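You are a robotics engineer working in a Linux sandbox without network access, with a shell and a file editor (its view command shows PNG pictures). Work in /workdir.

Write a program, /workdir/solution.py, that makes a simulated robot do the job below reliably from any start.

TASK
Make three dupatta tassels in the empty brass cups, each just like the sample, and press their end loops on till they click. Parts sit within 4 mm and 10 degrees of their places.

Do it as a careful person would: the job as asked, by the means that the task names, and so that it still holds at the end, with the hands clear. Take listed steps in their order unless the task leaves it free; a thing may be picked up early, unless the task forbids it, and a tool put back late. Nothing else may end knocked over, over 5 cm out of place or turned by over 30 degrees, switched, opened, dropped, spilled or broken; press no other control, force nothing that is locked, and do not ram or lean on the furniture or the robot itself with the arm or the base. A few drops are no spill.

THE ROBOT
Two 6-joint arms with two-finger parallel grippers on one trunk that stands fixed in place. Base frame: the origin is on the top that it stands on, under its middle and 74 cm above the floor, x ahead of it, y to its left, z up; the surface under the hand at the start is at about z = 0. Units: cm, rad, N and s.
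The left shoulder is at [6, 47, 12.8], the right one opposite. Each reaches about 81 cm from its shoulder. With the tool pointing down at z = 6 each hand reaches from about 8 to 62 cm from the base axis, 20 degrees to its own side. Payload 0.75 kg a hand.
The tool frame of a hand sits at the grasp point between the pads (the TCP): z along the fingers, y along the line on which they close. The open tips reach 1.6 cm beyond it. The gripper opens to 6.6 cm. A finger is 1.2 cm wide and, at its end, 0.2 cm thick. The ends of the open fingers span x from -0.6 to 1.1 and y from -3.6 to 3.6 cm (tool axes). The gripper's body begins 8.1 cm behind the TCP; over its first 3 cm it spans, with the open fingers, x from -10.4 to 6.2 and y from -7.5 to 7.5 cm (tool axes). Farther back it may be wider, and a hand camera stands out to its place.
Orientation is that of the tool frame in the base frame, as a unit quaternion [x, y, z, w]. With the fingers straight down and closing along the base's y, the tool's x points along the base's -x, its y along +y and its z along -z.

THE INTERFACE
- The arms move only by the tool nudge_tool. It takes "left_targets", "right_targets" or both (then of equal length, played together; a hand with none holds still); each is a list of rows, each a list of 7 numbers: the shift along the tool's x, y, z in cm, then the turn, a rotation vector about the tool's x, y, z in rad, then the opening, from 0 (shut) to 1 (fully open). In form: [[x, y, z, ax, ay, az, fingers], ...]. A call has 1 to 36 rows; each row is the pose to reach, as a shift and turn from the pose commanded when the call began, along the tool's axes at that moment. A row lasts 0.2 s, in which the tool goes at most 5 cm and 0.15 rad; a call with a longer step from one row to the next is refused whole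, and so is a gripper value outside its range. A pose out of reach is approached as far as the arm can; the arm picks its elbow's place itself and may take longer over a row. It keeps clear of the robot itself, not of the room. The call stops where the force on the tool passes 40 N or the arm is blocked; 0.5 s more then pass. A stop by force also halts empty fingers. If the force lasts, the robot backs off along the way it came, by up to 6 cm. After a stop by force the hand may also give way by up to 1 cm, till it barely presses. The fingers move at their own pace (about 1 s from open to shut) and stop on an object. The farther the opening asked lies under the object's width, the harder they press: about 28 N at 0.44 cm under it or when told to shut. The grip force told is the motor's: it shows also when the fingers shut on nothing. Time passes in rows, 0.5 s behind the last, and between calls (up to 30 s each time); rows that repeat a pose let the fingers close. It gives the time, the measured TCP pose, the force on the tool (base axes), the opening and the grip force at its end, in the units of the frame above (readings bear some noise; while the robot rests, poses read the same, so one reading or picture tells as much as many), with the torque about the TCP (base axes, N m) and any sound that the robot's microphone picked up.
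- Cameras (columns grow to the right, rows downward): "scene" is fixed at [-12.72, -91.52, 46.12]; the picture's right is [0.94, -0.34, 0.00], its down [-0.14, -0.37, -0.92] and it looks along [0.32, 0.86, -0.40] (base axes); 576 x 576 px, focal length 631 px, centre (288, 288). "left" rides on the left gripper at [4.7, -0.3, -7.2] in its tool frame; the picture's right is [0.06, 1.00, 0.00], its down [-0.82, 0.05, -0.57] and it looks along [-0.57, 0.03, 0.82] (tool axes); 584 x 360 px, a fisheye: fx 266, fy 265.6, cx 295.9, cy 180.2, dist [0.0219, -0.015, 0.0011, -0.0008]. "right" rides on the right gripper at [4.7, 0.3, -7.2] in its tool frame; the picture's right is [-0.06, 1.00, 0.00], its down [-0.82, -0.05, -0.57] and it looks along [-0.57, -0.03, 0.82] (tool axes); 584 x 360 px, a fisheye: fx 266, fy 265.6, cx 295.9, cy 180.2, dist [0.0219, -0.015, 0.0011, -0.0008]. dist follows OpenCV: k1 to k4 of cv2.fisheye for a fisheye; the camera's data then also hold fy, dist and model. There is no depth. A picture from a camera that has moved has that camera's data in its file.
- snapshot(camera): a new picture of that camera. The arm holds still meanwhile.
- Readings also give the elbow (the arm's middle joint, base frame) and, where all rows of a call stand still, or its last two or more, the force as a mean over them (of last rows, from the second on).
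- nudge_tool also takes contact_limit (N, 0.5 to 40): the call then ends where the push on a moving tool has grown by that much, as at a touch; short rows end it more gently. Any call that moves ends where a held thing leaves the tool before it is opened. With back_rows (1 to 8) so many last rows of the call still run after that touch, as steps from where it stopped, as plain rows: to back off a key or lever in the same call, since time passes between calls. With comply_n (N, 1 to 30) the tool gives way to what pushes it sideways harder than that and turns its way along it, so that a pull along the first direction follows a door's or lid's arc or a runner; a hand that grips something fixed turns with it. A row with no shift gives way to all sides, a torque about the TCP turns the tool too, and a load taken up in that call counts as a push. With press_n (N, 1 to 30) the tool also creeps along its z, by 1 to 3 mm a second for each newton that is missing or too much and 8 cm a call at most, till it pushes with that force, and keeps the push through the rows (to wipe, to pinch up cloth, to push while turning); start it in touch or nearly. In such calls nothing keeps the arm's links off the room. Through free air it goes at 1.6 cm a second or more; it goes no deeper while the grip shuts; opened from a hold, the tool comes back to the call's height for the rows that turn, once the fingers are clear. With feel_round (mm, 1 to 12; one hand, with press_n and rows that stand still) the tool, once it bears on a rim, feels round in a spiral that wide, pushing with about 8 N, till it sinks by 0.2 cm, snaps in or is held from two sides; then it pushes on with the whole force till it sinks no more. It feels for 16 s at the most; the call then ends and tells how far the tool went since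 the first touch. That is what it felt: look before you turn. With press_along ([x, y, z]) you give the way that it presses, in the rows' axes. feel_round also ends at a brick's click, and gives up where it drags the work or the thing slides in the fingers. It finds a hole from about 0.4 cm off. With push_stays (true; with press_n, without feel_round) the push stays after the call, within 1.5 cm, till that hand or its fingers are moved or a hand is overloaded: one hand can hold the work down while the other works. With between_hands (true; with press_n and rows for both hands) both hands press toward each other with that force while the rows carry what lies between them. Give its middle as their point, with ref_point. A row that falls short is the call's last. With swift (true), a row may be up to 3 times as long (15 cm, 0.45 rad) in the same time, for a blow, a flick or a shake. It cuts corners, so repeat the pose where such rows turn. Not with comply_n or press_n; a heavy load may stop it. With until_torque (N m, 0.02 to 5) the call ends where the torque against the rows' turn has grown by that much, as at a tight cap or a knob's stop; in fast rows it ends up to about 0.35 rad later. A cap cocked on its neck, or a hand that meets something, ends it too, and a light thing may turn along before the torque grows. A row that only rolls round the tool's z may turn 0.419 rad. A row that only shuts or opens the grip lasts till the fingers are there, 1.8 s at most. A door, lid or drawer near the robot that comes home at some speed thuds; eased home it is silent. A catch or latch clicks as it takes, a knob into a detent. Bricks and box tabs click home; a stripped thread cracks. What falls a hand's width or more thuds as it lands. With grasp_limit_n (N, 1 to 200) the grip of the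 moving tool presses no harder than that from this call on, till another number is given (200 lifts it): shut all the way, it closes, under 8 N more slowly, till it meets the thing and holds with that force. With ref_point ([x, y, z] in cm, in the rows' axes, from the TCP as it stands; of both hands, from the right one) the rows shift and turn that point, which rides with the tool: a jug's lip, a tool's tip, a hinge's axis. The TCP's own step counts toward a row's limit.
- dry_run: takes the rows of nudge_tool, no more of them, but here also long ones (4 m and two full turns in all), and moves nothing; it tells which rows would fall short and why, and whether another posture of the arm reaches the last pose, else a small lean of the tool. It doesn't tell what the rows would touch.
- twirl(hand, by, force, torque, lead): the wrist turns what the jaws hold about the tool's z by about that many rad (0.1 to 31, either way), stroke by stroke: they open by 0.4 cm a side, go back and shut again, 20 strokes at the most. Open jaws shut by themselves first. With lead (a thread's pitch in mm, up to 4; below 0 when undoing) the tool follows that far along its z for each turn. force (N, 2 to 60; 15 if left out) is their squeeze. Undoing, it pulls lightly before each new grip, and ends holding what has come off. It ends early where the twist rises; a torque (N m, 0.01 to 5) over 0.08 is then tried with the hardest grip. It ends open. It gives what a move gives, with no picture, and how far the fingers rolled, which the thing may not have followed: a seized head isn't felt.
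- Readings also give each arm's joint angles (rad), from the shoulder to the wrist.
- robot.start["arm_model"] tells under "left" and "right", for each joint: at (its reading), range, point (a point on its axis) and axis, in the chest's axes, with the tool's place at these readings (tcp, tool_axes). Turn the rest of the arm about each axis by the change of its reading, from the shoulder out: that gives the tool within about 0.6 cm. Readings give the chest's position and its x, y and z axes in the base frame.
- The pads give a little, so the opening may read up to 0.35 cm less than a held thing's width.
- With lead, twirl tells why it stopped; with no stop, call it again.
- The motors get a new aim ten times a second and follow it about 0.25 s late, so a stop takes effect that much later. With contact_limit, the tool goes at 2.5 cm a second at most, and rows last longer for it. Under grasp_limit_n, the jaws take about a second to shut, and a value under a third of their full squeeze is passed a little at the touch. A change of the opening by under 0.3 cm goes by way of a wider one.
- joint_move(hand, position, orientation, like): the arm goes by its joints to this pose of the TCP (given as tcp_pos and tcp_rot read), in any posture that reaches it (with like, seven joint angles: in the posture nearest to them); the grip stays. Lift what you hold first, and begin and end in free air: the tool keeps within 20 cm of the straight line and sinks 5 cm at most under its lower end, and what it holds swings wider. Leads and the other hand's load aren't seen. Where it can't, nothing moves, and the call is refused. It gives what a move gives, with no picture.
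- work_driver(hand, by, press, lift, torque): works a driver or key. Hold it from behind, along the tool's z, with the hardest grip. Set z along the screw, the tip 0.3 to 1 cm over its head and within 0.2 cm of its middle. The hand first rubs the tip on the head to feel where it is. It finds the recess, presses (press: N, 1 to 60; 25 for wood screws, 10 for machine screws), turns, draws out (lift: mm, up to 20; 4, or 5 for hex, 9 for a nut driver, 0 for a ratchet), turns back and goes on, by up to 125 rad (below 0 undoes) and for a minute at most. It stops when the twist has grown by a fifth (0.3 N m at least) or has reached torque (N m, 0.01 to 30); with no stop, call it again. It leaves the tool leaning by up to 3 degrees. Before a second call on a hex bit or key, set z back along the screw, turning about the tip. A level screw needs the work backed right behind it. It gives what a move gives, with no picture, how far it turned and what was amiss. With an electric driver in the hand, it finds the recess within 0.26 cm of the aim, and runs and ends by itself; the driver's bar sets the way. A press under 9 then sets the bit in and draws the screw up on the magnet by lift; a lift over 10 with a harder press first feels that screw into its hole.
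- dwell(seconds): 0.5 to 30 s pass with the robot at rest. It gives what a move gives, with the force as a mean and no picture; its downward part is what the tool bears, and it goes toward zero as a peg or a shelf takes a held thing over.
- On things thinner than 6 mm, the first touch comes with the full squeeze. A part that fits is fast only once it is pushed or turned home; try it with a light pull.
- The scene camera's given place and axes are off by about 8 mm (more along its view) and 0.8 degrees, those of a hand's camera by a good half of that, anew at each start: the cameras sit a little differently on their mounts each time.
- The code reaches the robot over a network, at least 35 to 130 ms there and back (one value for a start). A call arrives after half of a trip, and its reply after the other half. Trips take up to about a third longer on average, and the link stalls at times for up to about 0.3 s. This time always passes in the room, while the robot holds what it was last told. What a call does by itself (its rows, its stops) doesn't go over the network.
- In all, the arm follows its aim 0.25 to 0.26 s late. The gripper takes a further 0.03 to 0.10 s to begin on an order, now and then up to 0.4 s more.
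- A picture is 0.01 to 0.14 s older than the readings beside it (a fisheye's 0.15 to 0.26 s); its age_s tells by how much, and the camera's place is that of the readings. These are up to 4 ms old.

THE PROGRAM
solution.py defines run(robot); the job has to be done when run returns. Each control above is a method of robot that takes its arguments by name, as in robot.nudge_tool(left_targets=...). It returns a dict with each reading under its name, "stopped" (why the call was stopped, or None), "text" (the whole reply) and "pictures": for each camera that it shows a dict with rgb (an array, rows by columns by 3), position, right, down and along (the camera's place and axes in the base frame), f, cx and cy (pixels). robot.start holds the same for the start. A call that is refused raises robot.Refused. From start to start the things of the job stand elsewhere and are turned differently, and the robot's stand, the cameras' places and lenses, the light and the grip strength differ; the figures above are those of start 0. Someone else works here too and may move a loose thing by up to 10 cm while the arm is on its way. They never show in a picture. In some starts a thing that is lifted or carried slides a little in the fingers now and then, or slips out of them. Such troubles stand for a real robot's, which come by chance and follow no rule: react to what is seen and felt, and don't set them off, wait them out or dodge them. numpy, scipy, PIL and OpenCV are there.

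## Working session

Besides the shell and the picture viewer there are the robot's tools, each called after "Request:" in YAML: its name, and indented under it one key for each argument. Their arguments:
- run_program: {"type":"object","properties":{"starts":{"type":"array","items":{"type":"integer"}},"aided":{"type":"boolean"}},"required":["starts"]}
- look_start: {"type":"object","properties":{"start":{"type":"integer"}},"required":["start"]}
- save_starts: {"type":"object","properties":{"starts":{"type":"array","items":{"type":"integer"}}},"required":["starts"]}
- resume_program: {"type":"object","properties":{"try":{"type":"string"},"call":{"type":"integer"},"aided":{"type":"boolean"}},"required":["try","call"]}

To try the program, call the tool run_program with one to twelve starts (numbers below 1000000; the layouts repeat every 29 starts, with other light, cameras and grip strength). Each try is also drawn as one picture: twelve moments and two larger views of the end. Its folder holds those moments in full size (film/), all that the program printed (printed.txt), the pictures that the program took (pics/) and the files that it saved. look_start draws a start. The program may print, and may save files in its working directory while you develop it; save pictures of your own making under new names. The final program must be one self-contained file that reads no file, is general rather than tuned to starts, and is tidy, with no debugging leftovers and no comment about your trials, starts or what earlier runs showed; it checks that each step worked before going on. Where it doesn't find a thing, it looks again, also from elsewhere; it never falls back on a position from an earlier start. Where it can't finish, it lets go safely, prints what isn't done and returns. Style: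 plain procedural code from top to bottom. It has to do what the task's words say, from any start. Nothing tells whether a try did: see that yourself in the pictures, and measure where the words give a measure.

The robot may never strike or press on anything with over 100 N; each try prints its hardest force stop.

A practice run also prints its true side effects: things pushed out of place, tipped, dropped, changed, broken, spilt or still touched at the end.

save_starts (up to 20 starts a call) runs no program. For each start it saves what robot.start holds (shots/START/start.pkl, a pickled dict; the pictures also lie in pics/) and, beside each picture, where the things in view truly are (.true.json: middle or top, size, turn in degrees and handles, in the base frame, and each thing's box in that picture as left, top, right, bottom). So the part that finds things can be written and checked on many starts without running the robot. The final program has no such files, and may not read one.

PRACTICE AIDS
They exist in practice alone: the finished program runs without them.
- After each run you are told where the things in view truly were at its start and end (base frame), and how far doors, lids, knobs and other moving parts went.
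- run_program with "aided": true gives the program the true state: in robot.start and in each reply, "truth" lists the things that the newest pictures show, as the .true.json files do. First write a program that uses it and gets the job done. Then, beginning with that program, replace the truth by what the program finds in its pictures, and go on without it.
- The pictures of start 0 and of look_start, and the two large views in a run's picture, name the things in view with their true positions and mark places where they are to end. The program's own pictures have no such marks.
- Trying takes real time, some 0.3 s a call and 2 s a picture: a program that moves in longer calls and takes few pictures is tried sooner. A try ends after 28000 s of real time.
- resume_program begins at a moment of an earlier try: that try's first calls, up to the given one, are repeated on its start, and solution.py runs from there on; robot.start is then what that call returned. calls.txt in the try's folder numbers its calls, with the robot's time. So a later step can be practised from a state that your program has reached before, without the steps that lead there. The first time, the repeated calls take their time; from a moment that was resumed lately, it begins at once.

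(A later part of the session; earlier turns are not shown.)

Request:
run_program:
  starts: [222,223,224,225,226,227,228,229,230,231,232,233]

```text
start 222: the program ran to its end; ended at 770 s after 601 calls; force stops 0; side effects: none; picture: runs/026_start222/film.png
truly, at the start (base frame, cm): silk tassel middle [32.6, 43.2, 7.2], turned -120.0 degrees; bell cap middle [50.8, -4.6, 0.8], turned 22.0 degrees; large bead middle [13.4, -2.9, 1.2], turned 32.0 degrees; pearl bead middle [36.9, -37.6, 0.8], turned 156.0 degrees; silk tassel middle [29.7, 38.1, 7.2], turned -120.0 degrees; bell cap middle [7.9, -26.1, 0.8], turned 73.0 degrees; large bead middle [15.3, 4.7, 1.2], turned -157.0 degrees; pearl bead middle [25.6, -30.3, 1.2], turned 84.0 degrees; silk tassel middle [26.8, 33.1, 7.2], turned -120.0 degrees; bell cap middle [38.2, 8.9, 0.8], turned 159.0 degrees; large bead middle [15.6, 13.5, 1.2], turned -62.0 degrees; pearl bead middle [38.3, -30.2, 0.8], turned -167.0 degrees; end loop middle [34.3, -20.8, 1.7], turned -13.0 degrees; end loop middle [33.8, -34.0, 1.3], turned -171.0 degrees; end loop middle [11.1, -8.5, 1.3], turned -155.0 degrees; spare bead middle [27.9, -11.6, 1.2], turned -90.0 degrees
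truly, at the end (base frame, cm): silk tassel middle [27.5, 17.0, 8.2], turned -164.0 degrees; bell cap middle [27.5, 16.9, 9.2], turned 17.0 degrees; large bead middle [27.6, 3.0, 11.2], turned 4.0 degrees; pearl bead middle [27.4, 17.0, 13.1], turned -179.0 degrees; silk tassel middle [27.4, 10.1, 8.2], turned -172.0 degrees; bell cap middle [27.5, 3.1, 9.2], turned 83.0 degrees; large bead middle [27.5, 17.0, 11.2], turned -153.0 degrees; pearl bead middle [27.6, 3.1, 13.1], turned 65.0 degrees; silk tassel middle [27.5, 3.0, 8.2], turned 180.0 degrees; bell cap middle [27.4, 10.0, 9.2], turned 151.0 degrees; large bead middle [27.5, 10.0, 11.2], turned -46.0 degrees; pearl bead middle [27.4, 10.0, 13.1], turned -91.0 degrees; end loop middle [27.5, 3.0, 15.2], turned 90.0 degrees; end loop middle [27.4, 10.1, 15.2], turned -90.0 degrees; end loop middle [27.5, 17.0, 15.2], turned -89.0 degrees; tassel stand middle [29.7, 38.2, 1.2], turned -120.0 degrees
Tassel 1 is done.
Tassel 2 is done.
Tassel 3 is done.

start 223: the program ran to its end; ended at 706 s after 518 calls; force stops 0; side effects: none; picture: runs/026_start223/film.png
truly, at the start (base frame, cm): silk tassel middle [30.7, 42.7, 7.2], turned -98.0 degrees; bell cap middle [33.3, 17.6, 0.8], turned -70.0 degrees; large bead middle [34.8, 9.7, 1.2], turned 26.0 degrees; pearl bead middle [12.7, -18.3, 1.2], turned 131.0 degrees; silk tassel middle [29.8, 37.0, 7.2], turned -98.0 degrees; bell cap middle [39.2, 4.5, 0.8], turned -147.0 degrees; large bead middle [19.1, -33.2, 1.6], turned -160.0 degrees; pearl bead middle [36.8, -25.5, 0.8], turned 63.0 degrees; silk tassel middle [29.0, 31.2, 7.2], turned -98.0 degrees; bell cap middle [46.4, -4.7, 0.8], turned -137.0 degrees; large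 bead middle [27.8, -13.9, 1.6], turned 179.0 degrees; pearl bead middle [27.1, -19.6, 1.2], turned -36.0 degrees; end loop middle [13.8, -26.4, 1.7], turned 117.0 degrees; end loop middle [34.7, -20.2, 1.3], turned -67.0 degrees; end loop middle [9.4, 2.1, 1.3], turned -28.0 degrees; ball of yarn middle [53.1, -34.5, 10.5], turned -73.0 degrees
truly, at the end (base frame, cm): silk tassel middle [27.5, 3.0, 8.2], turned -140.0 degrees; bell cap middle [27.5, 9.9, 9.2], turned -105.0 degrees; large bead middle [27.6, 17.1, 11.2], turned -2.0 degrees; pearl bead middle [27.5, 17.0, 13.1], turned 142.0 degrees; silk tassel middle [27.5, 10.0, 8.2], turned -135.0 degrees; bell cap middle [27.5, 17.1, 9.2], turned -146.0 degrees; large bead middle [27.4, 3.1, 11.2], turned -168.0 degrees; pearl bead middle [27.5, 3.0, 13.1], turned 94.0 degrees; silk tassel middle [27.5, 17.1, 8.2], turned -121.0 degrees; bell cap middle [27.4, 3.0, 9.2], turned -115.0 degrees; large bead middle [27.5, 9.9, 11.2], turned 177.0 degrees; pearl bead middle [27.5, 10.0, 13.1], turned 13.0 degrees; end loop middle [27.5, 3.0, 15.2], turned 92.0 degrees; end loop middle [27.5, 10.0, 15.2], turned -91.0 degrees; end loop middle [27.5, 17.1, 15.2], turned 90.0 degrees; tassel stand middle [29.8, 37.0, 1.2], turned -98.0 degrees
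Setback: a loop is not where it was
Tassel 1 is done.
Tassel 2 is done.
Tassel 3 is done.

start 224: the program ran to its end; ended at 802 s after 594 calls; force stops 0; side effects: none; picture: runs/026_start224/film.png
truly, at the start (base frame, cm): silk tassel middle [33.0, 37.8, 7.2], turned -89.0 degrees; bell cap middle [36.8, 4.7, 0.8], turned -50.0 degrees; large bead middle [24.9, -40.4, 1.2], turned -152.0 degrees; pearl bead middle [-0.2, -13.6, 0.8], turned -88.0 degrees; silk tassel middle [33.1, 32.0, 7.2], turned -89.0 degrees; bell cap middle [33.3, -15.1, 1.2], turned 114.0 degrees; large bead middle [6.1, -25.1, 1.2], turned -145.0 degrees; pearl bead middle [45.2, -1.1, 0.8], turned 59.0 degrees; silk tassel middle [33.2, 26.2, 7.2], turned -89.0 degrees; bell cap middle [17.3, 4.2, 0.8], turned 38.0 degrees; large bead middle [22.2, -18.7, 1.6], turned -170.0 degrees; pearl bead middle [34.2, -10.6, 1.2], turned -109.0 degrees; end loop middle [20.1, -1.3, 1.3], turned 100.0 degrees; end loop middle [38.5, -30.4, 1.3], turned 62.0 degrees; spare bead middle [27.9, -11.6, 1.2], turned -90.0 degrees; spare bead middle [23.1, -11.6, 1.6], turned -90.0 degrees
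truly, at the end (base frame, cm): silk tassel middle [27.5, 3.0, 8.2], turned -134.0 degrees; bell cap middle [27.5, 17.1, 9.2], turned -35.0 degrees; large bead middle [27.5, 3.1, 11.2], turned -134.0 degrees; pearl bead middle [27.5, 3.0, 13.1], turned -121.0 degrees; silk tassel middle [27.5, 10.1, 8.2], turned -119.0 degrees; bell cap middle [27.5, 3.0, 9.2], turned 147.0 degrees; large bead middle [27.6, 10.1, 11.2], turned 165.0 degrees; pearl bead middle [27.4, 17.0, 13.1], turned 57.0 degrees; silk tassel middle [27.5, 17.1, 8.2], turned -105.0 degrees; bell cap middle [27.4, 10.1, 9.2], turned 53.0 degrees; large bead middle [27.4, 17.0, 11.2], turned -145.0 degrees; pearl bead middle [27.4, 10.0, 13.1], turned -77.0 degrees; end loop middle [27.5, 3.0, 15.2], turned 89.0 degrees; end loop middle [27.5, 10.1, 15.2], turned 92.0 degrees; end loop middle [27.5, 17.1, 15.2], turned -89.0 degrees; tassel stand middle [32.9, 32.1, 1.2], turned -89.0 degrees
Tassel 1 is done.
Tassel 2 is done.
Tassel 3 is done.

start 225: the program ran to its end; ended at 713 s after 514 calls; force stops 0; side effects: none; picture: runs/026_start225/film.png
truly, at the start (base frame, cm): silk tassel middle [33.7, 46.7, 7.2], turned -90.0 degrees; bell cap middle [40.7, -9.4, 1.2], turned -69.0 degrees; large bead middle [26.1, -15.0, 1.6], turned 91.0 degrees; pearl bead middle [25.8, -23.7, 1.2], turned 155.0 degrees; silk tassel middle [33.7, 40.9, 7.2], turned -90.0 degrees; bell cap middle [19.2, 10.9, 0.8], turned 136.0 degrees; large bead middle [48.1, -1.7, 1.2], turned 130.0 degrees; pearl bead middle [40.5, -0.9, 0.8], turned -18.0 degrees; silk tassel middle [33.7, 35.1, 7.2], turned -90.0 degrees; bell cap middle [49.5, 7.2, 0.8], turned -160.0 degrees;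 large bead middle [40.0, 16.5, 1.2], turned -113.0 degrees; pearl bead middle [10.8, -18.1, 0.8], turned 68.0 degrees; end loop middle [30.1, -16.0, 1.7], turned -63.0 degrees; end loop middle [32.1, -34.8, 1.3], turned -70.0 degrees; end loop middle [10.0, -2.9, 1.3], turned 86.0 degrees; spare bead middle [29.2, -10.6, 1.6], turned -85.0 degrees
truly, at the end (base frame, cm): silk tassel middle [32.4, 3.0, 8.2], turned -132.0 degrees; bell cap middle [32.5, 3.0, 9.2], turned -29.0 degrees; large bead middle [32.5, 3.1, 11.2], turned 125.0 degrees; pearl bead middle [32.5, 3.0, 13.1], turned 138.0 degrees; silk tassel middle [32.5, 10.1, 8.2], turned -116.0 degrees; bell cap middle [32.4, 10.1, 9.2], turned 154.0 degrees; large bead middle [32.5, 17.0, 11.2], turned 131.0 degrees; pearl bead middle [32.4, 10.1, 13.1], turned -17.0 degrees; silk tassel middle [32.5, 17.0, 8.2], turned -119.0 degrees; bell cap middle [32.5, 17.1, 9.2], turned -104.0 degrees; large bead middle [32.4, 10.1, 11.2], turned -124.0 degrees; pearl bead middle [32.5, 16.9, 13.1], turned 106.0 degrees; end loop middle [32.5, 17.0, 15.2], turned -88.0 degrees; end loop middle [32.5, 3.0, 15.2], turned -91.0 degrees; end loop middle [32.5, 10.1, 15.2], turned 91.0 degrees; tassel stand middle [33.7, 41.0, 1.2], turned -90.0 degrees
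Tassel 1 is done.
Tassel 2 is done.
Tassel 3 is done.

start 226: the program ran to its end; ended at 723 s after 536 calls; force stops 0; side effects: none; picture: runs/026_start226/film.png
truly, at the start (base frame, cm): silk tassel middle [37.7, 30.5, 7.2], turned -103.0 degrees; bell cap middle [16.8, -7.0, 0.8], turned 29.0 degrees; large bead middle [19.2, -39.0, 1.2], turned 119.0 degrees; pearl bead middle [21.4, -9.1, 0.8], turned 157.0 degrees; silk tassel middle [36.4, 24.9, 7.2], turned -103.0 degrees; bell cap middle [37.9, -37.4, 1.2], turned 33.0 degrees; large bead middle [24.1, -14.1, 1.2], turned -64.0 degrees; pearl bead middle [47.3, -1.5, 0.8], turned -121.0 degrees; silk tassel middle [35.1, 19.2, 7.2], turned -103.0 degrees; bell cap middle [12.9, -16.5, 0.8], turned -113.0 degrees; large bead middle [26.0, -48.3, 1.2], turned 43.0 degrees; pearl bead middle [43.7, -49.4, 0.8], turned -30.0 degrees; end loop middle [33.8, -28.8, 1.7], turned 83.0 degrees; end loop middle [38.9, -48.7, 1.3], turned -141.0 degrees; end loop middle [29.9, 1.9, 1.3], turned -26.0 degrees; spare bead middle [33.1, -21.6, 1.6], turned -90.0 degrees
truly, at the end (base frame, cm): silk tassel middle [37.4, -7.0, 8.2], turned -135.0 degrees; bell cap middle [37.4, 7.0, 9.2], turned 56.0 degrees; large bead middle [37.5, -7.0, 11.2], turned -148.0 degrees; pearl bead middle [37.5, -7.0, 13.1], turned 142.0 degrees; silk tassel middle [37.5, 0.1, 8.2], turned -124.0 degrees; bell cap middle [37.6, 0.0, 9.2], turned 72.0 degrees; large bead middle [37.4, 7.1, 11.2], turned -42.0 degrees; pearl bead middle [37.5, 7.0, 13.1], turned -140.0 degrees; silk tassel middle [37.4, 7.0, 8.2], turned -111.0 degrees; bell cap middle [37.4, -7.1, 9.2], turned -125.0 degrees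; large bead middle [37.5, 0.0, 11.2], turned 59.0 degrees; pearl bead middle [37.5, 0.1, 13.1], turned 31.0 degrees; end loop middle [37.5, 0.1, 15.2], turned 89.0 degrees; end loop middle [37.4, -7.0, 15.2], turned -92.0 degrees; end loop middle [37.4, 7.0, 15.2], turned -91.0 degrees; spare bead middle [28.3, -38.4, 1.6], turned -90.0 degrees
Tassel 1 is done.
Tassel 2 is done.
Tassel 3 is done.

start 227: the program ran to its end; ended at 751 s after 548 calls; force stops 0; side effects: none; picture: runs/026_start227/film.png
truly, at the start (base frame, cm): silk tassel middle [11.9, 26.9, 7.2], turned -66.0 degrees; bell cap middle [17.6, -36.8, 1.2], turned 159.0 degrees; large bead middle [9.5, -18.0, 1.2], turned 69.0 degrees; pearl bead middle [37.6, -18.4, 0.8], turned -22.0 degrees; silk tassel middle [14.3, 21.7, 7.2], turned -66.0 degrees; bell cap middle [19.8, -14.3, 0.8], turned -149.0 degrees; large bead middle [32.7, -16.8, 1.2], turned 76.0 degrees; pearl bead middle [34.2, -50.3, 0.8], turned -130.0 degrees; silk tassel middle [16.7, 16.4, 7.2], turned -66.0 degrees; bell cap middle [31.2, -38.6, 1.2], turned 145.0 degrees; large bead middle [10.9, -10.4, 1.2], turned -96.0 degrees; pearl bead middle [45.7, -11.0, 0.8], turned 94.0 degrees; end loop middle [38.7, -36.0, 1.3], turned -167.0 degrees; end loop middle [29.1, -53.9, 1.3], turned -92.0 degrees; end loop middle [16.6, -24.0, 1.7], turned 163.0 degrees; magnifying glass middle [56.5, 43.0, 0.9], turned -65.0 degrees
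truly, at the end (base frame, cm): silk tassel middle [27.5, -5.1, 8.2], turned -58.0 degrees; bell cap middle [27.5, 1.9, 9.2], turned -48.0 degrees; large bead middle [27.4, 1.9, 11.2], turned 52.0 degrees; pearl bead middle [27.6, -11.8, 13.1], turned -5.0 degrees; silk tassel middle [27.5, 2.0, 8.2], turned -56.0 degrees; bell cap middle [27.6, -11.9, 9.2], turned -160.0 degrees; large bead middle [27.5, -12.0, 11.2], turned 9.0 degrees; pearl bead middle [27.5, 2.0, 13.1], turned -131.0 degrees; silk tassel middle [27.6, -11.9, 8.2], turned -89.0 degrees; bell cap middle [27.5, -5.1, 9.2], turned -162.0 degrees; large bead middle [27.5, -5.1, 11.2], turned -115.0 degrees; pearl bead middle [27.4, -5.1, 13.1], turned 116.0 degrees; end loop middle [27.6, -11.9, 15.2], turned -92.0 degrees; end loop middle [27.5, 2.0, 15.2], turned -90.0 degrees; end loop middle [27.5, -5.1, 15.2], turned 88.0 degrees; bead tray middle [25.4, -35.1, 0.6], turned -90.0 degrees
Setback: a loop's ring stands otherwise than it seemed
Tassel 1 is done.
Tassel 2 is done.
Tassel 3 is done.

start 228: the program ran to its end; ended at 848 s after 635 calls; force stops 0; side effects: none; picture: runs/026_start228/film.png
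truly, at the start (base frame, cm): silk tassel middle [45.1, 29.6, 7.2], turned -125.0 degrees; bell cap middle [8.2, -17.6, 0.8], turned 38.0 degrees; large bead middle [23.3, -15.0, 1.6], turned 175.0 degrees; pearl bead middle [10.7, -25.7, 0.8], turned 30.0 degrees; silk tassel middle [41.8, 24.9, 7.2], turned -125.0 degrees; bell cap middle [46.5, -3.9, 0.8], turned -25.0 degrees; large bead middle [32.3, -8.9, 1.2], turned -36.0 degrees; pearl bead middle [43.7, -34.6, 0.8], turned 82.0 degrees; silk tassel middle [38.4, 20.2, 7.2], turned -125.0 degrees; bell cap middle [22.7, 6.3, 0.8], turned 72.0 degrees; large bead middle [24.2, 0.3, 1.2], turned -68.0 degrees; pearl bead middle [36.8, -47.0, 0.8], turned 135.0 degrees; end loop middle [39.7, -30.3, 1.7], turned -117.0 degrees; end loop middle [36.6, -43.0, 1.3], turned -31.0 degrees; end loop middle [10.7, 2.7, 1.3], turned -144.0 degrees; bead tray middle [30.5, -25.0, 0.6], turned -90.0 degrees
truly, at the end (base frame, cm): silk tassel middle [32.5, 12.0, 8.2], turned -157.0 degrees; bell cap middle [32.6, 5.0, 9.2], turned 18.0 degrees; large bead middle [32.5, 12.0, 11.2], turned -149.0 degrees; pearl bead middle [32.6, 5.0, 13.1], turned 45.0 degrees; silk tassel middle [32.6, 5.0, 8.2], turned 164.0 degrees; bell cap middle [32.4, -1.9, 9.2], turned -13.0 degrees; large bead middle [32.4, -1.9, 11.2], turned -64.0 degrees; pearl bead middle [32.5, -1.9, 13.1], turned 140.0 degrees; silk tassel middle [32.4, -2.0, 8.2], turned -177.0 degrees; bell cap middle [32.4, 12.0, 9.2], turned 82.0 degrees; large bead middle [32.6, 5.0, 11.2], turned -73.0 degrees; pearl bead middle [32.5, 12.1, 13.1], turned 171.0 degrees; end loop middle [32.4, -2.0, 15.2], turned -94.0 degrees; end loop middle [32.6, 5.0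, 15.2], turned 91.0 degrees; end loop middle [32.5, 12.0, 15.2], turned -89.0 degrees; spare bead middle [23.3, -33.4, 1.6], turned -90.0 degrees
Setback: a pearl is not where it was
Setback: a loop is not where it was
Tassel 1 is done.
Tassel 2 is done.
Tassel 3 is done.

start 229: the program ran to its end; ended at 679 s after 534 calls; force stops 0; side effects: none; picture: runs/026_start229/film.png
truly, at the start (base frame, cm): silk tassel middle [30.8, 35.9, 7.2], turned -118.0 degrees; bell cap middle [18.2, -12.9, 0.8], turned 85.0 degrees; large bead middle [15.4, -7.4, 1.2], turned 127.0 degrees; pearl bead middle [17.6, -29.1, 0.8], turned -62.0 degrees; silk tassel middle [28.1, 30.8, 7.2], turned -118.0 degrees; bell cap middle [26.2, -31.6, 1.2], turned -52.0 degrees; large bead middle [9.0, -20.0, 1.2], turned 3.0 degrees; pearl bead middle [23.9, 2.6, 0.8], turned 143.0 degrees; silk tassel middle [25.3, 25.7, 7.2], turned -118.0 degrees; bell cap middle [23.2, 12.7, 0.8], turned 153.0 degrees; large bead middle [42.6, -44.9, 1.2], turned -97.0 degrees; pearl bead middle [36.6, -48.8, 0.8], turned 28.0 degrees; end loop middle [39.4, -25.5, 1.7], turned -56.0 degrees; end loop middle [28.1, -45.4, 1.3], turned -90.0 degrees; end loop middle [15.4, 2.1, 1.3], turned -59.0 degrees; spare bead middle [32.9, -21.6, 1.2], turned -90.0 degrees
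truly, at the end (base frame, cm): silk tassel middle [32.5, -7.0, 8.2], turned -142.0 degrees; bell cap middle [32.4, 7.0, 9.2], turned 107.0 degrees; large bead middle [32.4, 7.0, 11.2], turned 150.0 degrees; pearl bead middle [32.4, 0.1, 13.1], turned 3.0 degrees; silk tassel middle [32.5, 0.0, 8.2], turned -127.0 degrees; bell cap middle [32.4, -7.0, 9.2], turned -33.0 degrees; large bead middle [32.5, 0.0, 11.2], turned -20.0 degrees; pearl bead middle [32.4, 7.0, 13.1], turned 153.0 degrees; silk tassel middle [32.4, 7.0, 8.2], turned -127.0 degrees; bell cap middle [32.5, 0.0, 9.2], turned 163.0 degrees; large bead middle [32.5, -6.9, 11.2], turned -15.0 degrees; pearl bead middle [32.4, -7.0, 13.1], turned 86.0 degrees; end loop middle [32.5, -7.0, 15.2], turned 89.0 degrees; end loop middle [32.5, 0.0, 15.2], turned -88.0 degrees; end loop middle [32.4, 7.0, 15.2], turned -90.0 degrees; spare bead middle [23.3, -38.4, 1.6], turned -90.0 degrees
Tassel 1 is done.
Tassel 2 is done.
Tassel 3 is done.

start 230: the program ran to its end; ended at 3 s after 2 calls; force stops 0; side effects: none; picture: runs/026_start230/film.png
truly, at the start (base frame, cm): silk tassel middle [33.9, 43.2, 7.2], turned -91.0 degrees; bell cap middle [13.2, -13.1, 0.8], turned -170.0 degrees; large bead middle [35.0, -37.4, 1.2], turned -5.0 degrees; pearl bead middle [36.6, -24.4, 1.2], turned 11.0 degrees; silk tassel middle [33.8, 37.4, 7.2], turned -91.0 degrees; bell cap middle [28.3, -8.5, 1.2], turned -89.0 degrees; large bead middle [26.3, 24.9, 1.2], turned 18.0 degrees; pearl bead middle [28.1, 3.4, 0.8], turned 122.0 degrees; silk tassel middle [33.6, 31.6, 7.2], turned -91.0 degrees; bell cap middle [26.5, 16.5, 0.8], turned -43.0 degrees; large bead middle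 [14.9, -33.2, 1.2], turned -76.0 degrees; pearl bead middle [12.6, -1.7, 0.8], turned 120.0 degrees; end loop middle [51.5, 4.3, 1.3], turned -29.0 degrees; end loop middle [42.9, -20.1, 1.7], turned 171.0 degrees; end loop middle [32.2, 15.5, 1.3], turned -104.0 degrees; spare bead middle [34.9, -10.0, 1.6], turned -87.0 degrees
truly, at the end (base frame, cm): silk tassel middle [33.9, 43.2, 7.2], turned -91.0 degrees; bell cap middle [13.2, -13.1, 0.8], turned -170.0 degrees; large bead middle [35.0, -37.4, 1.2], turned -5.0 degrees; pearl bead middle [36.6, -24.4, 1.2], turned 11.0 degrees; silk tassel middle [33.8, 37.4, 7.2], turned -91.0 degrees; bell cap middle [28.3, -8.5, 1.2], turned -89.0 degrees; large bead middle [26.3, 24.9, 1.2], turned 18.0 degrees; pearl bead middle [28.1, 3.4, 0.8], turned 122.0 degrees; silk tassel middle [33.6, 31.6, 7.2], turned -91.0 degrees; bell cap middle [26.5, 16.5, 0.8], turned -43.0 degrees; large bead middle [14.9, -33.2, 1.2], turned -76.0 degrees; pearl bead middle [12.6, -1.7, 0.8], turned 120.0 degrees; end loop middle [51.5, 4.3, 1.3], turned -29.0 degrees; end loop middle [42.9, -20.1, 1.7], turned 171.0 degrees; end loop middle [32.2, 15.5, 1.3], turned -104.0 degrees; spare bead middle [34.9, -10.0, 1.6], turned -87.0 degrees
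No tassel is done: the right hand cannot reach [ 31.1 -40.3  28. ]

start 231: the program ran to its end; ended at 805 s after 595 calls; force stops 0; side effects: none; picture: runs/026_start231/film.png
truly, at the start (base frame, cm): silk tassel middle [27.2, 45.6, 7.2], turned -130.0 degrees; bell cap middle [37.5, 7.6, 0.8], turned -73.0 degrees; large bead middle [38.1, -29.9, 1.2], turned -121.0 degrees; pearl bead middle [34.1, -39.8, 0.8], turned -156.0 degrees; silk tassel middle [23.4, 41.2, 7.2], turned -130.0 degrees; bell cap middle [7.9, -13.2, 0.8], turned -117.0 degrees; large bead middle [31.1, -22.8, 1.6], turned -25.0 degrees; pearl bead middle [14.7, 9.5, 0.8], turned 151.0 degrees; silk tassel middle [19.7, 36.7, 7.2], turned -130.0 degrees; bell cap middle [39.2, -2.4, 0.8], turned 86.0 degrees; large bead middle [11.9, -1.1, 1.2], turned 140.0 degrees; pearl bead middle [14.2, -36.3, 0.8], turned -100.0 degrees; end loop middle [45.9, -13.9, 1.3], turned 84.0 degrees; end loop middle [38.4, -24.2, 1.3], turned 100.0 degrees; end loop middle [4.0, -6.9, 1.3], turned 24.0 degrees; ball of yarn middle [48.1, -26.9, 4.7], turned -97.0 degrees
truly, at the end (base frame, cm): silk tassel middle [27.5, 17.0, 8.2], turned 174.0 degrees; bell cap middle [27.5, 17.0, 9.2], turned -76.0 degrees; large bead middle [27.6, 10.1, 11.2], turned -56.0 degrees; pearl bead middle [27.5, 3.1, 13.1], turned -103.0 degrees; silk tassel middle [27.6, 10.0, 8.2], turned -168.0 degrees; bell cap middle [27.5, 3.1, 9.2], turned -136.0 degrees; large bead middle [27.5, 3.0, 11.2], turned -2.0 degrees; pearl bead middle [27.5, 10.0, 13.1], turned 170.0 degrees; silk tassel middle [27.5, 3.0, 8.2], turned -171.0 degrees; bell cap middle [27.5, 10.0, 9.2], turned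 75.0 degrees; large bead middle [27.6, 17.0, 11.2], turned -146.0 degrees; pearl bead middle [27.5, 17.1, 13.1], turned 27.0 degrees; end loop middle [27.5, 17.0, 15.2], turned 91.0 degrees; end loop middle [27.5, 3.0, 15.2], turned -89.0 degrees; end loop middle [27.6, 10.0, 15.2], turned -91.0 degrees; tassel stand middle [23.3, 41.3, 1.2], turned -130.0 degrees
Tassel 1 is done.
Tassel 2 is done.
Tassel 3 is done.

start 232: the program ran to its end; ended at 731 s after 526 calls; force stops 0; side effects: none; picture: runs/026_start232/film.png
truly, at the start (base frame, cm): silk tassel middle [12.7, 33.3, 7.2], turned -92.0 degrees; bell cap middle [37.8, -34.5, 0.8], turned 45.0 degrees; large bead middle [5.5, -12.2, 1.2], turned -20.0 degrees; pearl bead middle [24.3, -47.6, 0.8], turned 19.0 degrees; silk tassel middle [12.5, 27.5, 7.2], turned -92.0 degrees; bell cap middle [26.3, -31.9, 1.2], turned 71.0 degrees; large bead middle [38.4, -13.4, 1.2], turned 138.0 degrees; pearl bead middle [29.2, -39.7, 1.2], turned -141.0 degrees; silk tassel middle [12.3, 21.7, 7.2], turned -92.0 degrees; bell cap middle [16.3, -1.9, 0.8], turned -82.0 degrees; large bead middle [35.0, -1.9, 1.2], turned -129.0 degrees; pearl bead middle [11.3, -12.0, 0.8], turned 1.0 degrees; end loop middle [30.2, -33.0, 1.7], turned -71.0 degrees; end loop middle [33.8, -40.5, 1.7], turned -132.0 degrees; end loop middle [1.5, -16.7, 1.3], turned 129.0 degrees; spare bead middle [27.9, -21.6, 1.2], turned -90.0 degrees
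truly, at the end (base frame, cm): silk tassel middle [27.5, -7.0, 8.2], turned -91.0 degrees; bell cap middle [27.5, -7.1, 9.2], turned 106.0 degrees; large bead middle [27.4, -0.1, 11.2], turned -55.0 degrees; pearl bead middle [27.5, 7.0, 13.1], turned -22.0 degrees; silk tassel middle [27.4, 0.0, 8.2], turned -83.0 degrees; bell cap middle [27.4, 0.1, 9.2], turned 111.0 degrees; large bead middle [27.4, -7.0, 11.2], turned 153.0 degrees; pearl bead middle [27.5, 0.0, 13.1], turned -4.0 degrees; silk tassel middle [27.5, 7.0, 8.2], turned -79.0 degrees; bell cap middle [27.5, 7.0, 9.2], turned -64.0 degrees; large bead middle [27.6, 7.1, 11.2], turned -73.0 degrees; pearl bead middle [27.4, -7.0, 13.1], turned -19.0 degrees; end loop middle [27.5, 7.0, 15.2], turned -89.0 degrees; end loop middle [27.4, 0.0, 15.2], turned -89.0 degrees; end loop middle [27.5, -7.0, 15.2], turned 87.0 degrees; ball of yarn middle [53.1, -44.4, 10.5], turned -73.0 degrees
Setback: a bead is not where it was
Setback: a loop is not where it was
Setback: a loop's ring stands otherwise than it seemed
Tassel 1 is done.
Tassel 2 is done.
Tassel 3 is done.

start 233: the program ran to its end; ended at 698 s after 560 calls; force stops 0; side effects: none; picture: runs/026_start233/film.png
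truly, at the start (base frame, cm): silk tassel middle [30.8, 31.4, 7.2], turned -122.0 degrees; bell cap middle [33.5, -13.7, 0.8], turned 58.0 degrees; large bead middle [7.0, -18.9, 1.2], turned 115.0 degrees; pearl bead middle [19.3, -11.5, 0.8], turned 5.0 degrees; silk tassel middle [27.8, 26.4, 7.2], turned -122.0 degrees; bell cap middle [9.2, -28.9, 0.8], turned 133.0 degrees; large bead middle [21.7, -47.8, 1.2], turned 80.0 degrees; pearl bead middle [35.0, 10.2, 0.8], turned 106.0 degrees; silk tassel middle [24.7, 21.5, 7.2], turned -122.0 degrees; bell cap middle [45.4, -1.5, 0.8], turned -109.0 degrees; large bead middle [39.2, -1.6, 1.2], turned 157.0 degrees; pearl bead middle [23.9, -37.5, 1.2], turned -34.0 degrees; end loop middle [37.6, -25.4, 1.3], turned 153.0 degrees; end loop middle [30.4, -48.7, 1.3], turned -173.0 degrees; end loop middle [16.0, -7.5, 1.3], turned -80.0 degrees; spare bead middle [27.9, -21.6, 1.2], turned -90.0 degrees
truly, at the end (base frame, cm): silk tassel middle [27.5, -6.9, 8.2], turned -143.0 degrees; bell cap middle [27.5, -6.8, 9.2], turned 68.0 degrees; large bead middle [27.5, 0.1, 11.2], turned 91.0 degrees; pearl bead middle [27.5, -6.9, 13.1], turned -1.0 degrees; silk tassel middle [27.5, 0.1, 8.2], turned -128.0 degrees; bell cap middle [27.5, 0.0, 9.2], turned 162.0 degrees; large bead middle [27.4, -6.9, 11.2], turned 133.0 degrees; pearl bead middle [27.5, 0.1, 13.1], turned 55.0 degrees; silk tassel middle [27.4, 7.0, 8.2], turned -131.0 degrees; bell cap middle [27.4, 7.0, 9.2], turned -113.0 degrees; large bead middle [27.5, 7.0, 11.2], turned 151.0 degrees; pearl bead middle [27.4, 7.1, 13.1], turned 51.0 degrees; end loop middle [27.5, -6.9, 15.2], turned -92.0 degrees; end loop middle [27.5, 0.1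, 15.2], turned -93.0 degrees; end loop middle [27.5, 7.0, 15.2], turned -86.0 degrees; ball of yarn middle [53.1, -44.4, 10.5], turned -73.0 degrees
Setback: a bead is not where it was
Tassel 1 is done.
Tassel 2 is done.
Tassel 3 is done.
```

```bash
cd /workdir && cp solution.py tmp/final_v1.py && cat runs/026_start230/calls.txt | cut -c1-600; cat runs/026_start230/printed.txt; ls runs/026_start230 runs/026_start230/pics; cat src/e_plan.py src/f_survey.py
```

```text
1 1.8 s nudge_tool
2 2.6 s joint_move
No tassel is done: the right hand cannot reach [ 31.1 -40.3  28. ]
runs/026_start230:
calls.txt
film
film.png
pics
printed.txt
solution.py

runs/026_start230/pics:
000_left.json
000_left.png
000_right.json
000_right.png
000_scene.json
000_scene.png
# ---------------------------------------------------------------- keeping clear

def cylinders(kind, foot, axis=UP):
    """A thing as upright cylinders: x, y, radius, top."""
    if kind == "tassel" and axis[2] < 0.9:
        return [[*(foot + along * axis)[:2], 1.3, foot[2] + 4.6] for along in (-2.2, 0, 2.2)]
    if kind == "tassel":
        return [[*foot[:2], 1.25, foot[2] + SHAPE[kind][-1, 1]], [*foot[:2], 0.3, foot[2] + PIN_TIP]]
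    return [[*foot[:2], SHAPE[kind][:, 0].max() + 0.1 * (kind == "loop"), foot[2] + TALL[kind]]]


def obstacles(around=None):
    """All slender things on the map, but for those at one place."""
    things = list(WORLD["fixtures"])
    for mark in MARKS:
        if mark["there"] and (around is None or length(mark["foot"][:2] - around[:2]) > 1.2):
            things += cylinders(mark["kind"], mark["foot"], mark["axis"])
    return np.array(things)


def gaps_to(things, centres):
    """How far points are from the nearest obstacle."""
    cells = np.clip(((centres[..., :2] - TABLE[0]) * CELLS).astype(int), 0, (TABLE[1] - TABLE[0]) * CELLS - 1)
    apart = [length(centres[..., None, :2] - things[:, :2]) - things[:, 2]]
    apart += [distance[cells[..., :1], cells[..., 1:]] for distance in WORLD["clutter"].values()]
    apart, above = np.concatenate(apart, -1), centres[..., 2:] - np.r_[things[:, 3], list(WORLD["clutter"])]
    return np.where(above > 0, np.hypot(np.maximum(apart, 0), above), apart).min(-1)


def clearance(poses, width, things, load=None):
    """For each pose, how near the hand and its load come to an obstacle."""
    finger = FINGER_BALLS + [0, width / 2, 0, 0]
    balls = [finger, finger * [1, -1, 1, 1], HAND_BALLS]
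    if load:
        heights = np.arange(0.6, min(TALL[load["kind"]], 7), 1.2)[:, None]
        balls.append(np.c_[load["foot"] + heights * load["axis"], 0 * heights + 1.4])
    balls = np.vstack(balls)
    centres = np.array([position + balls[:, :3] @ axes.T for position, axes in poses])
    body = slice(2 * len(finger), 2 * len(finger) + len(HAND_BALLS))
    gaps = gaps_to(things, centres)
    gaps[:, body] = np.minimum(gaps[:, body], centres[:, body, 2])
    return (gaps - balls[:, 3]).min(1)


def forearm_clearance(hand, goals, things):
    """For each posture, how near the forearm comes to an obstacle."""
    joints = np.array([chain(hand, q)[3] for q in goals])
    return gaps_to(things, np.linspace(joints[:, 4], joints[:, 2], 10, axis=1)).min(1) - FOREARM_RADIUS


def raised(hand, q, height):
    """Joint angles of the same attitude higher up, as a list of one or none."""
    position, axes = chain(hand, q)[:2]
    above = drawn_in(hand, np.r_[position[:2], height], axes, q, STRETCHED) if position[2] < height else None
    return [] if above is None else [above]


def travel(hand, position, axes, extra=()):
    """Bring the hand to a pose by the shortest of a few ways that keeps clear of everything."""
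    arm, things = ARM[hand], np.vstack([obstacles(), *extra])
    goal = solve(hand, position, axes)
    if goal is None:
        raise Trouble(f"the {hand} hand cannot reach {np.round(position, 1)}")
    if abs(arm["aim"] - arm["q"] - lag(hand, arm["q"], arm["way"])).max() > 0.025:
        note("RENEW", hand, arm["aim"] - arm["q"] - lag(hand, arm["q"], arm["way"]))
        renew_order(hand)
    middle = solve(hand, *post(hand, np.degrees(arm["q"][0] + goal[0]) / 2, 32, 28, 0, 15))
    ways = []
    for first in (0, 14, 21, 27):
        for last in (0, 14, 21, 27):
            for between in ([], [middle])[:1 + (first == last)]:
                stops = [arm["q"], *raised(hand, arm["q"], first), *between, *raised(hand, goal, last), goal]
                path = joint_path(hand, stops, 2.0)
                poses = [chain(hand, q)[:2] for q in path]
                gaps = clearance(poses, arm["width"], things, arm["load"])
                gaps = np.minimum(gaps, forearm_clearance(hand, path, things))
                ends = np.minimum(np.arange(len(gaps)), np.arange(len(gaps))[::-1])
                margin = np.minimum(1.0 + 0.5 * ends, 3.0)
                low = np.maximum(min(8, position[2], poses[0][0][2]) - np.array([p[2] for p, _ in poses]), 0)
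                ways.append((20 * (np.maximum(margin - gaps, 0) ** 2 + low ** 2).sum() + len(gaps), stops))
    note("travel", hand, round(min(way[0] for way in ways)))
    drive(hand, joint_path(hand, min(ways, key=lambda way: way[0])[1], 3.5))


def gripped(kind, axis, tilt, x, depth):
    """A load: its foot and axis in the tool frame, if the lowest fingertip is so deep under where it is held."""
    z = max(tip_z + ((tip_x - x) * np.sin(tilt) - depth) / np.cos(tilt) for tip_x, _, tip_z in FINGERTIP[1:3])
    return {"kind": kind, "tilt": tilt, "foot": np.array([x, 0, z]) - HOLD[kind][0] * axis, "axis": axis}


def held(kind, tilt):
    """How a part that stands sits in the fingers."""
    height, tips, _ = HOLD[kind]
    return gripped(kind, attitude(0, tilt).T @ UP, tilt, 0.35 + 0.7 * np.sin(tilt) * (kind == "cap"), height - tips)


def held_lying(mark, heading, tilt):
    """How a part that lies sits in the fingers, whose tips stay clear of the ground."""
    kind = mark["kind"]
    height = resting(kind, mark["axis"]) + (HOLD[kind][0] - middle_of(kind)) * mark["axis"][2]
    return gripped(kind, attitude(heading, tilt).T @ mark["axis"], tilt, 0.4, min(height - 0.22, 0.9))


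def carrying(load, foot, heading):
    """The tool's pose that stands its load upright with the foot at a place."""
    axes = attitude(heading, load["tilt"])
    axes = swing(axes @ load["axis"], UP) @ axes
    return foot - axes @ load["foot"], axes


def stand_off(position, axes):
    """A pose drawn back from a grasp, from which the camera shows the part."""
    return position + 4 * UP - 5 * axes[:, 2], axes


def opening(kind):
    return HOLD[kind][2] + 2 * FINGER_PLAY


def shun(hand):
    """Remember the hand's pose as one in which a step went wrong."""
    SHUNNED.append((hand, *pose(hand)))


def dislike(hand, position, axes):
    """How much a pose is like those in which steps went wrong."""
    return sum(max(1 - length(turn_of(axes @ bad.T)) / 0.6, 0) for other, place, bad in SHUNNED
               if other == hand and length((position - place)[:2]) < 5)


def rate_pose(hand, kind, position, axes, rise, things):
    """How well a hand can work at a pose, rise from it and draw back: (merit, room), or None.

    A tassel needs reach to spare, since the hand makes up for its slightest lean."""
    ends, goals = [position + rise * UP, stand_off(position, axes)[0]], [None]
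    for place in ends + [position]:
        goals.append(solve(hand, place, axes, goals[-1]))
        if goals[-1] is None or goals[-1][2] < 0.45 or goals[-1][4] < 0.3:
            return None
    poses = [(position + t * (end - position), axes) for end in ends for t in (0, 0.12, 0.25, 0.5, 0.75, 1)]
    room = min(clearance(poses, opening(kind), things).min(), forearm_clearance(hand, goals[1:], things).min())
    stretch = max(STRETCHED + 0.3 * (kind == "tassel") - min(q[2] for q in goals[1:]), 0)
    merit = min(room, 1.2) + 0.05 * min(room, 3) + 2 * min(room - 0.3, 0)
    return merit - 3 * stretch - dislike(hand, position, axes), room


def stance(hand, load, foot, rise, things, heading):
    """How well a hand can hold a load upright at a place: (merit, room, heading), or None.

    Seen along the row of cups, one pin would stand before the next."""
    swivel = abs(wrap(heading - bearing(hand, foot)[0]))
    rating = swivel < 2 and rate_pose(hand, load["kind"], *carrying(load, foot, heading), rise, things)
    in_line = foot[2] > CUP_RIM and abs(np.sin(heading - WORLD["row"])) < 0.2
    return (rating[0] - 0.25 * swivel - 0.3 * in_line, rating[1], heading) if rating else None


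def runs_along(heading, line):
    """Whether a heading is about that of a line, if there is one.

    Fingers that head along a loop's ring pass on either side of it, so that they can't catch in it."""
    return line is None or abs(np.cos(heading - line)) > 0.64


def rise_over(kind):
    """How far above its seat a part is held before it is set on."""
    return 4.0 if kind == "tassel" else CUP_FLOOR + PIN_TIP + 2.5 - SEAT[kind]


def nearby(foot, extra=()):
    """The obstacles that an arm with its hand at a place could meet."""
    things = np.vstack([obstacles(foot), *extra])
    return things[(length(things[:, :2] - foot[:2]) < 28) | (things[:, 3] > 12)]


def best_stances(kind, foot, rise, extra=(), line=None):
    """For each hand and tilt that can hold a part at a place, the best stance; it heads along the line, if given."""
    things, found = nearby(foot, extra), {}
    for hand in HANDS:
        for tilt in TILTS if foot[2] > CUP_FLOOR - 0.1 or kind == "tassel" else TABLE_TILTS:
            for swivel in SWIVELS:
                merit, heading = found.get((hand, tilt), (-np.inf,))[0], bearing(hand, foot)[0] + swivel
                if merit < 1.3 - 0.25 * abs(swivel) and runs_along(heading, line):
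                    option = stance(hand, held(kind, tilt), foot, rise, things, heading)
                    if option and option[0] > merit:
                        found[hand, tilt] = option
    return found


def turning_stances(mark, foot, ways):
    """Like best_stances for both ends of a move that turns a loop's ring along the row of cups, as the sample's is."""
    takes, gives, here, there = {}, {}, nearby(mark["foot"]), nearby(foot)
    for hand, tilt in ways:
        load, pairs = held("loop", tilt), []
        for heading in bearing(hand, foot)[0] + SWIVELS[:13]:
            give = runs_along(heading, WORLD["row"]) and stance(hand, load, foot, rise_over("loop"), there, heading)
            for half in (0, np.pi) if give else ():
                take = stance(hand, load, mark["foot"], 3.5, here, heading + mark["ring"] - WORLD["row"] + half)
                pairs += [(take, give)] if take else []
        if pairs:
            takes[hand, tilt], gives[hand, tilt] = max(pairs, key=lambda pair: pair[0][0] + pair[1][0])
    return takes, gives


def best_way(takes, gives):
    """Of the hands and tilts that suit both ends of a move, the best, as (merit, room, hand, tilt)."""
    ways = [(takes[way][0] + gives[way][0] - 1.2 * abs(way[1] - BEST_TILT), min(takes[way][1], gives[way][1]), *way)
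            for way in takes if way in gives]
    return max(ways, default=(-9, -9, None, None))


# ---------------------------------------------------------------- survey

def look_around(hand, shift):
    """Pictures from all lookouts, which are shifted by so many degrees and raised a little with it."""
    views = []
    for azimuth, radius, height, swivel, tilt in LOOKOUTS[hand]:
        goal = solve(hand, *post(hand, azimuth + shift, radius, height + abs(shift) / 2, swivel, tilt))
        if goal is not None:
            drive(hand, joint_path(hand, [ARM[hand]["q"], goal], 4.0))
            views.append(snap(hand))
    drive(hand, joint_path(hand, [ARM[hand]["q"], solve(hand, *post(hand, *HOME))], 4.0))
    return views


def calibrate():
    """Find the small parts in all pictures, and with them the errors of cameras and arms."""
    for hand in HANDS:
        views = [view for view in VIEWS if view["hand"] == hand]
        calibrate_mount(hand, views)
        ARM[hand]["table colour"] = table_colour(views)
    for gates in ((4, 3, 2, 1.2), (1.2, 0.8)):
        for view in VIEWS:
            place_view(view)
            view["sights"] = spot_parts(view)
        for gate in gates:
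            gather(VIEWS, gate)
            adjust(3)


def map_table():
    """Put cups, tassels, sample and whatever else stands in the way on the map."""
    cups, red = find_cups(VIEWS), red_columns(VIEWS)
    rack, sample_foot = find_rack(red), find_sample(VIEWS, red)
    for foot in cups:
        STACKS.append({"cup": new_mark("cup", foot, CUP_FLOOR), "parts": []})
        sight_mark(VIEWS, STACKS[-1]["cup"])
    for foot in rack:
        sight_mark(VIEWS, new_mark("tassel", foot, RACK_FLOOR))
    adjust(3)
    cups = [stack["cup"]["foot"] for stack in STACKS]
    along = unit(cups[2] - cups[0])
    WORLD["row"] = np.arctan2(along[1], along[0])
    block = [[*(cups[1] + t * along)[:2], 3.3, BLOCK_TOP] for t in np.linspace(-8.5, 8.5, 9)]
    block += [[*(cups[1] + t * along)[:2], 1.5, 1.2] for t in (-12, 12)]
    for mark in MARKS:
        if mark["kind"] in LAYERS[1:] and min(length(mark["foot"][:2] - c[:2]) - c[2] for c in block) < 0:
            mark["there"] = False
    for kind in LAYERS[1:]:
        for mark in [mark for mark in MARKS if mark["kind"] == kind and mark["there"]][3:]:
            mark["there"] = False
    WORLD["block"] = block
    WORLD["fixtures"] = block + TRUNK + [[*place[:2], 2.9, 2.8] for place in np.linspace(rack[0], rack[2], 5)]
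    WORLD["fixtures"] += [[sample_foot[0] + x, sample_foot[1] + y, radius, top] for x, y, radius, top in SAMPLE]
    WORLD["clutter"], WORLD["lost at"] = map_clutter(VIEWS), cups[1]


def survey():
    """Look the table over with both hands, calibrate them and map everything; if need be, again from elsewhere."""
    for hand in HANDS:
        slide(hand, *post(hand, *HOME), pace=3.0)
        renew_order(hand)
    for shift in (0, 4, -4):
        try:
            for hand in HANDS:
                VIEWS.extend(look_around(hand, shift))
            calibrate()
            return map_table()
        except Trouble as trouble:
            print("Looking again:", trouble)
    raise Trouble("the things of the job were not found")
```

Request:
save_starts:
  starts: [230]

```text
shots/230: start.pkl, pics/000_scene.true.json, pics/000_right.true.json, pics/000_left.true.json
```

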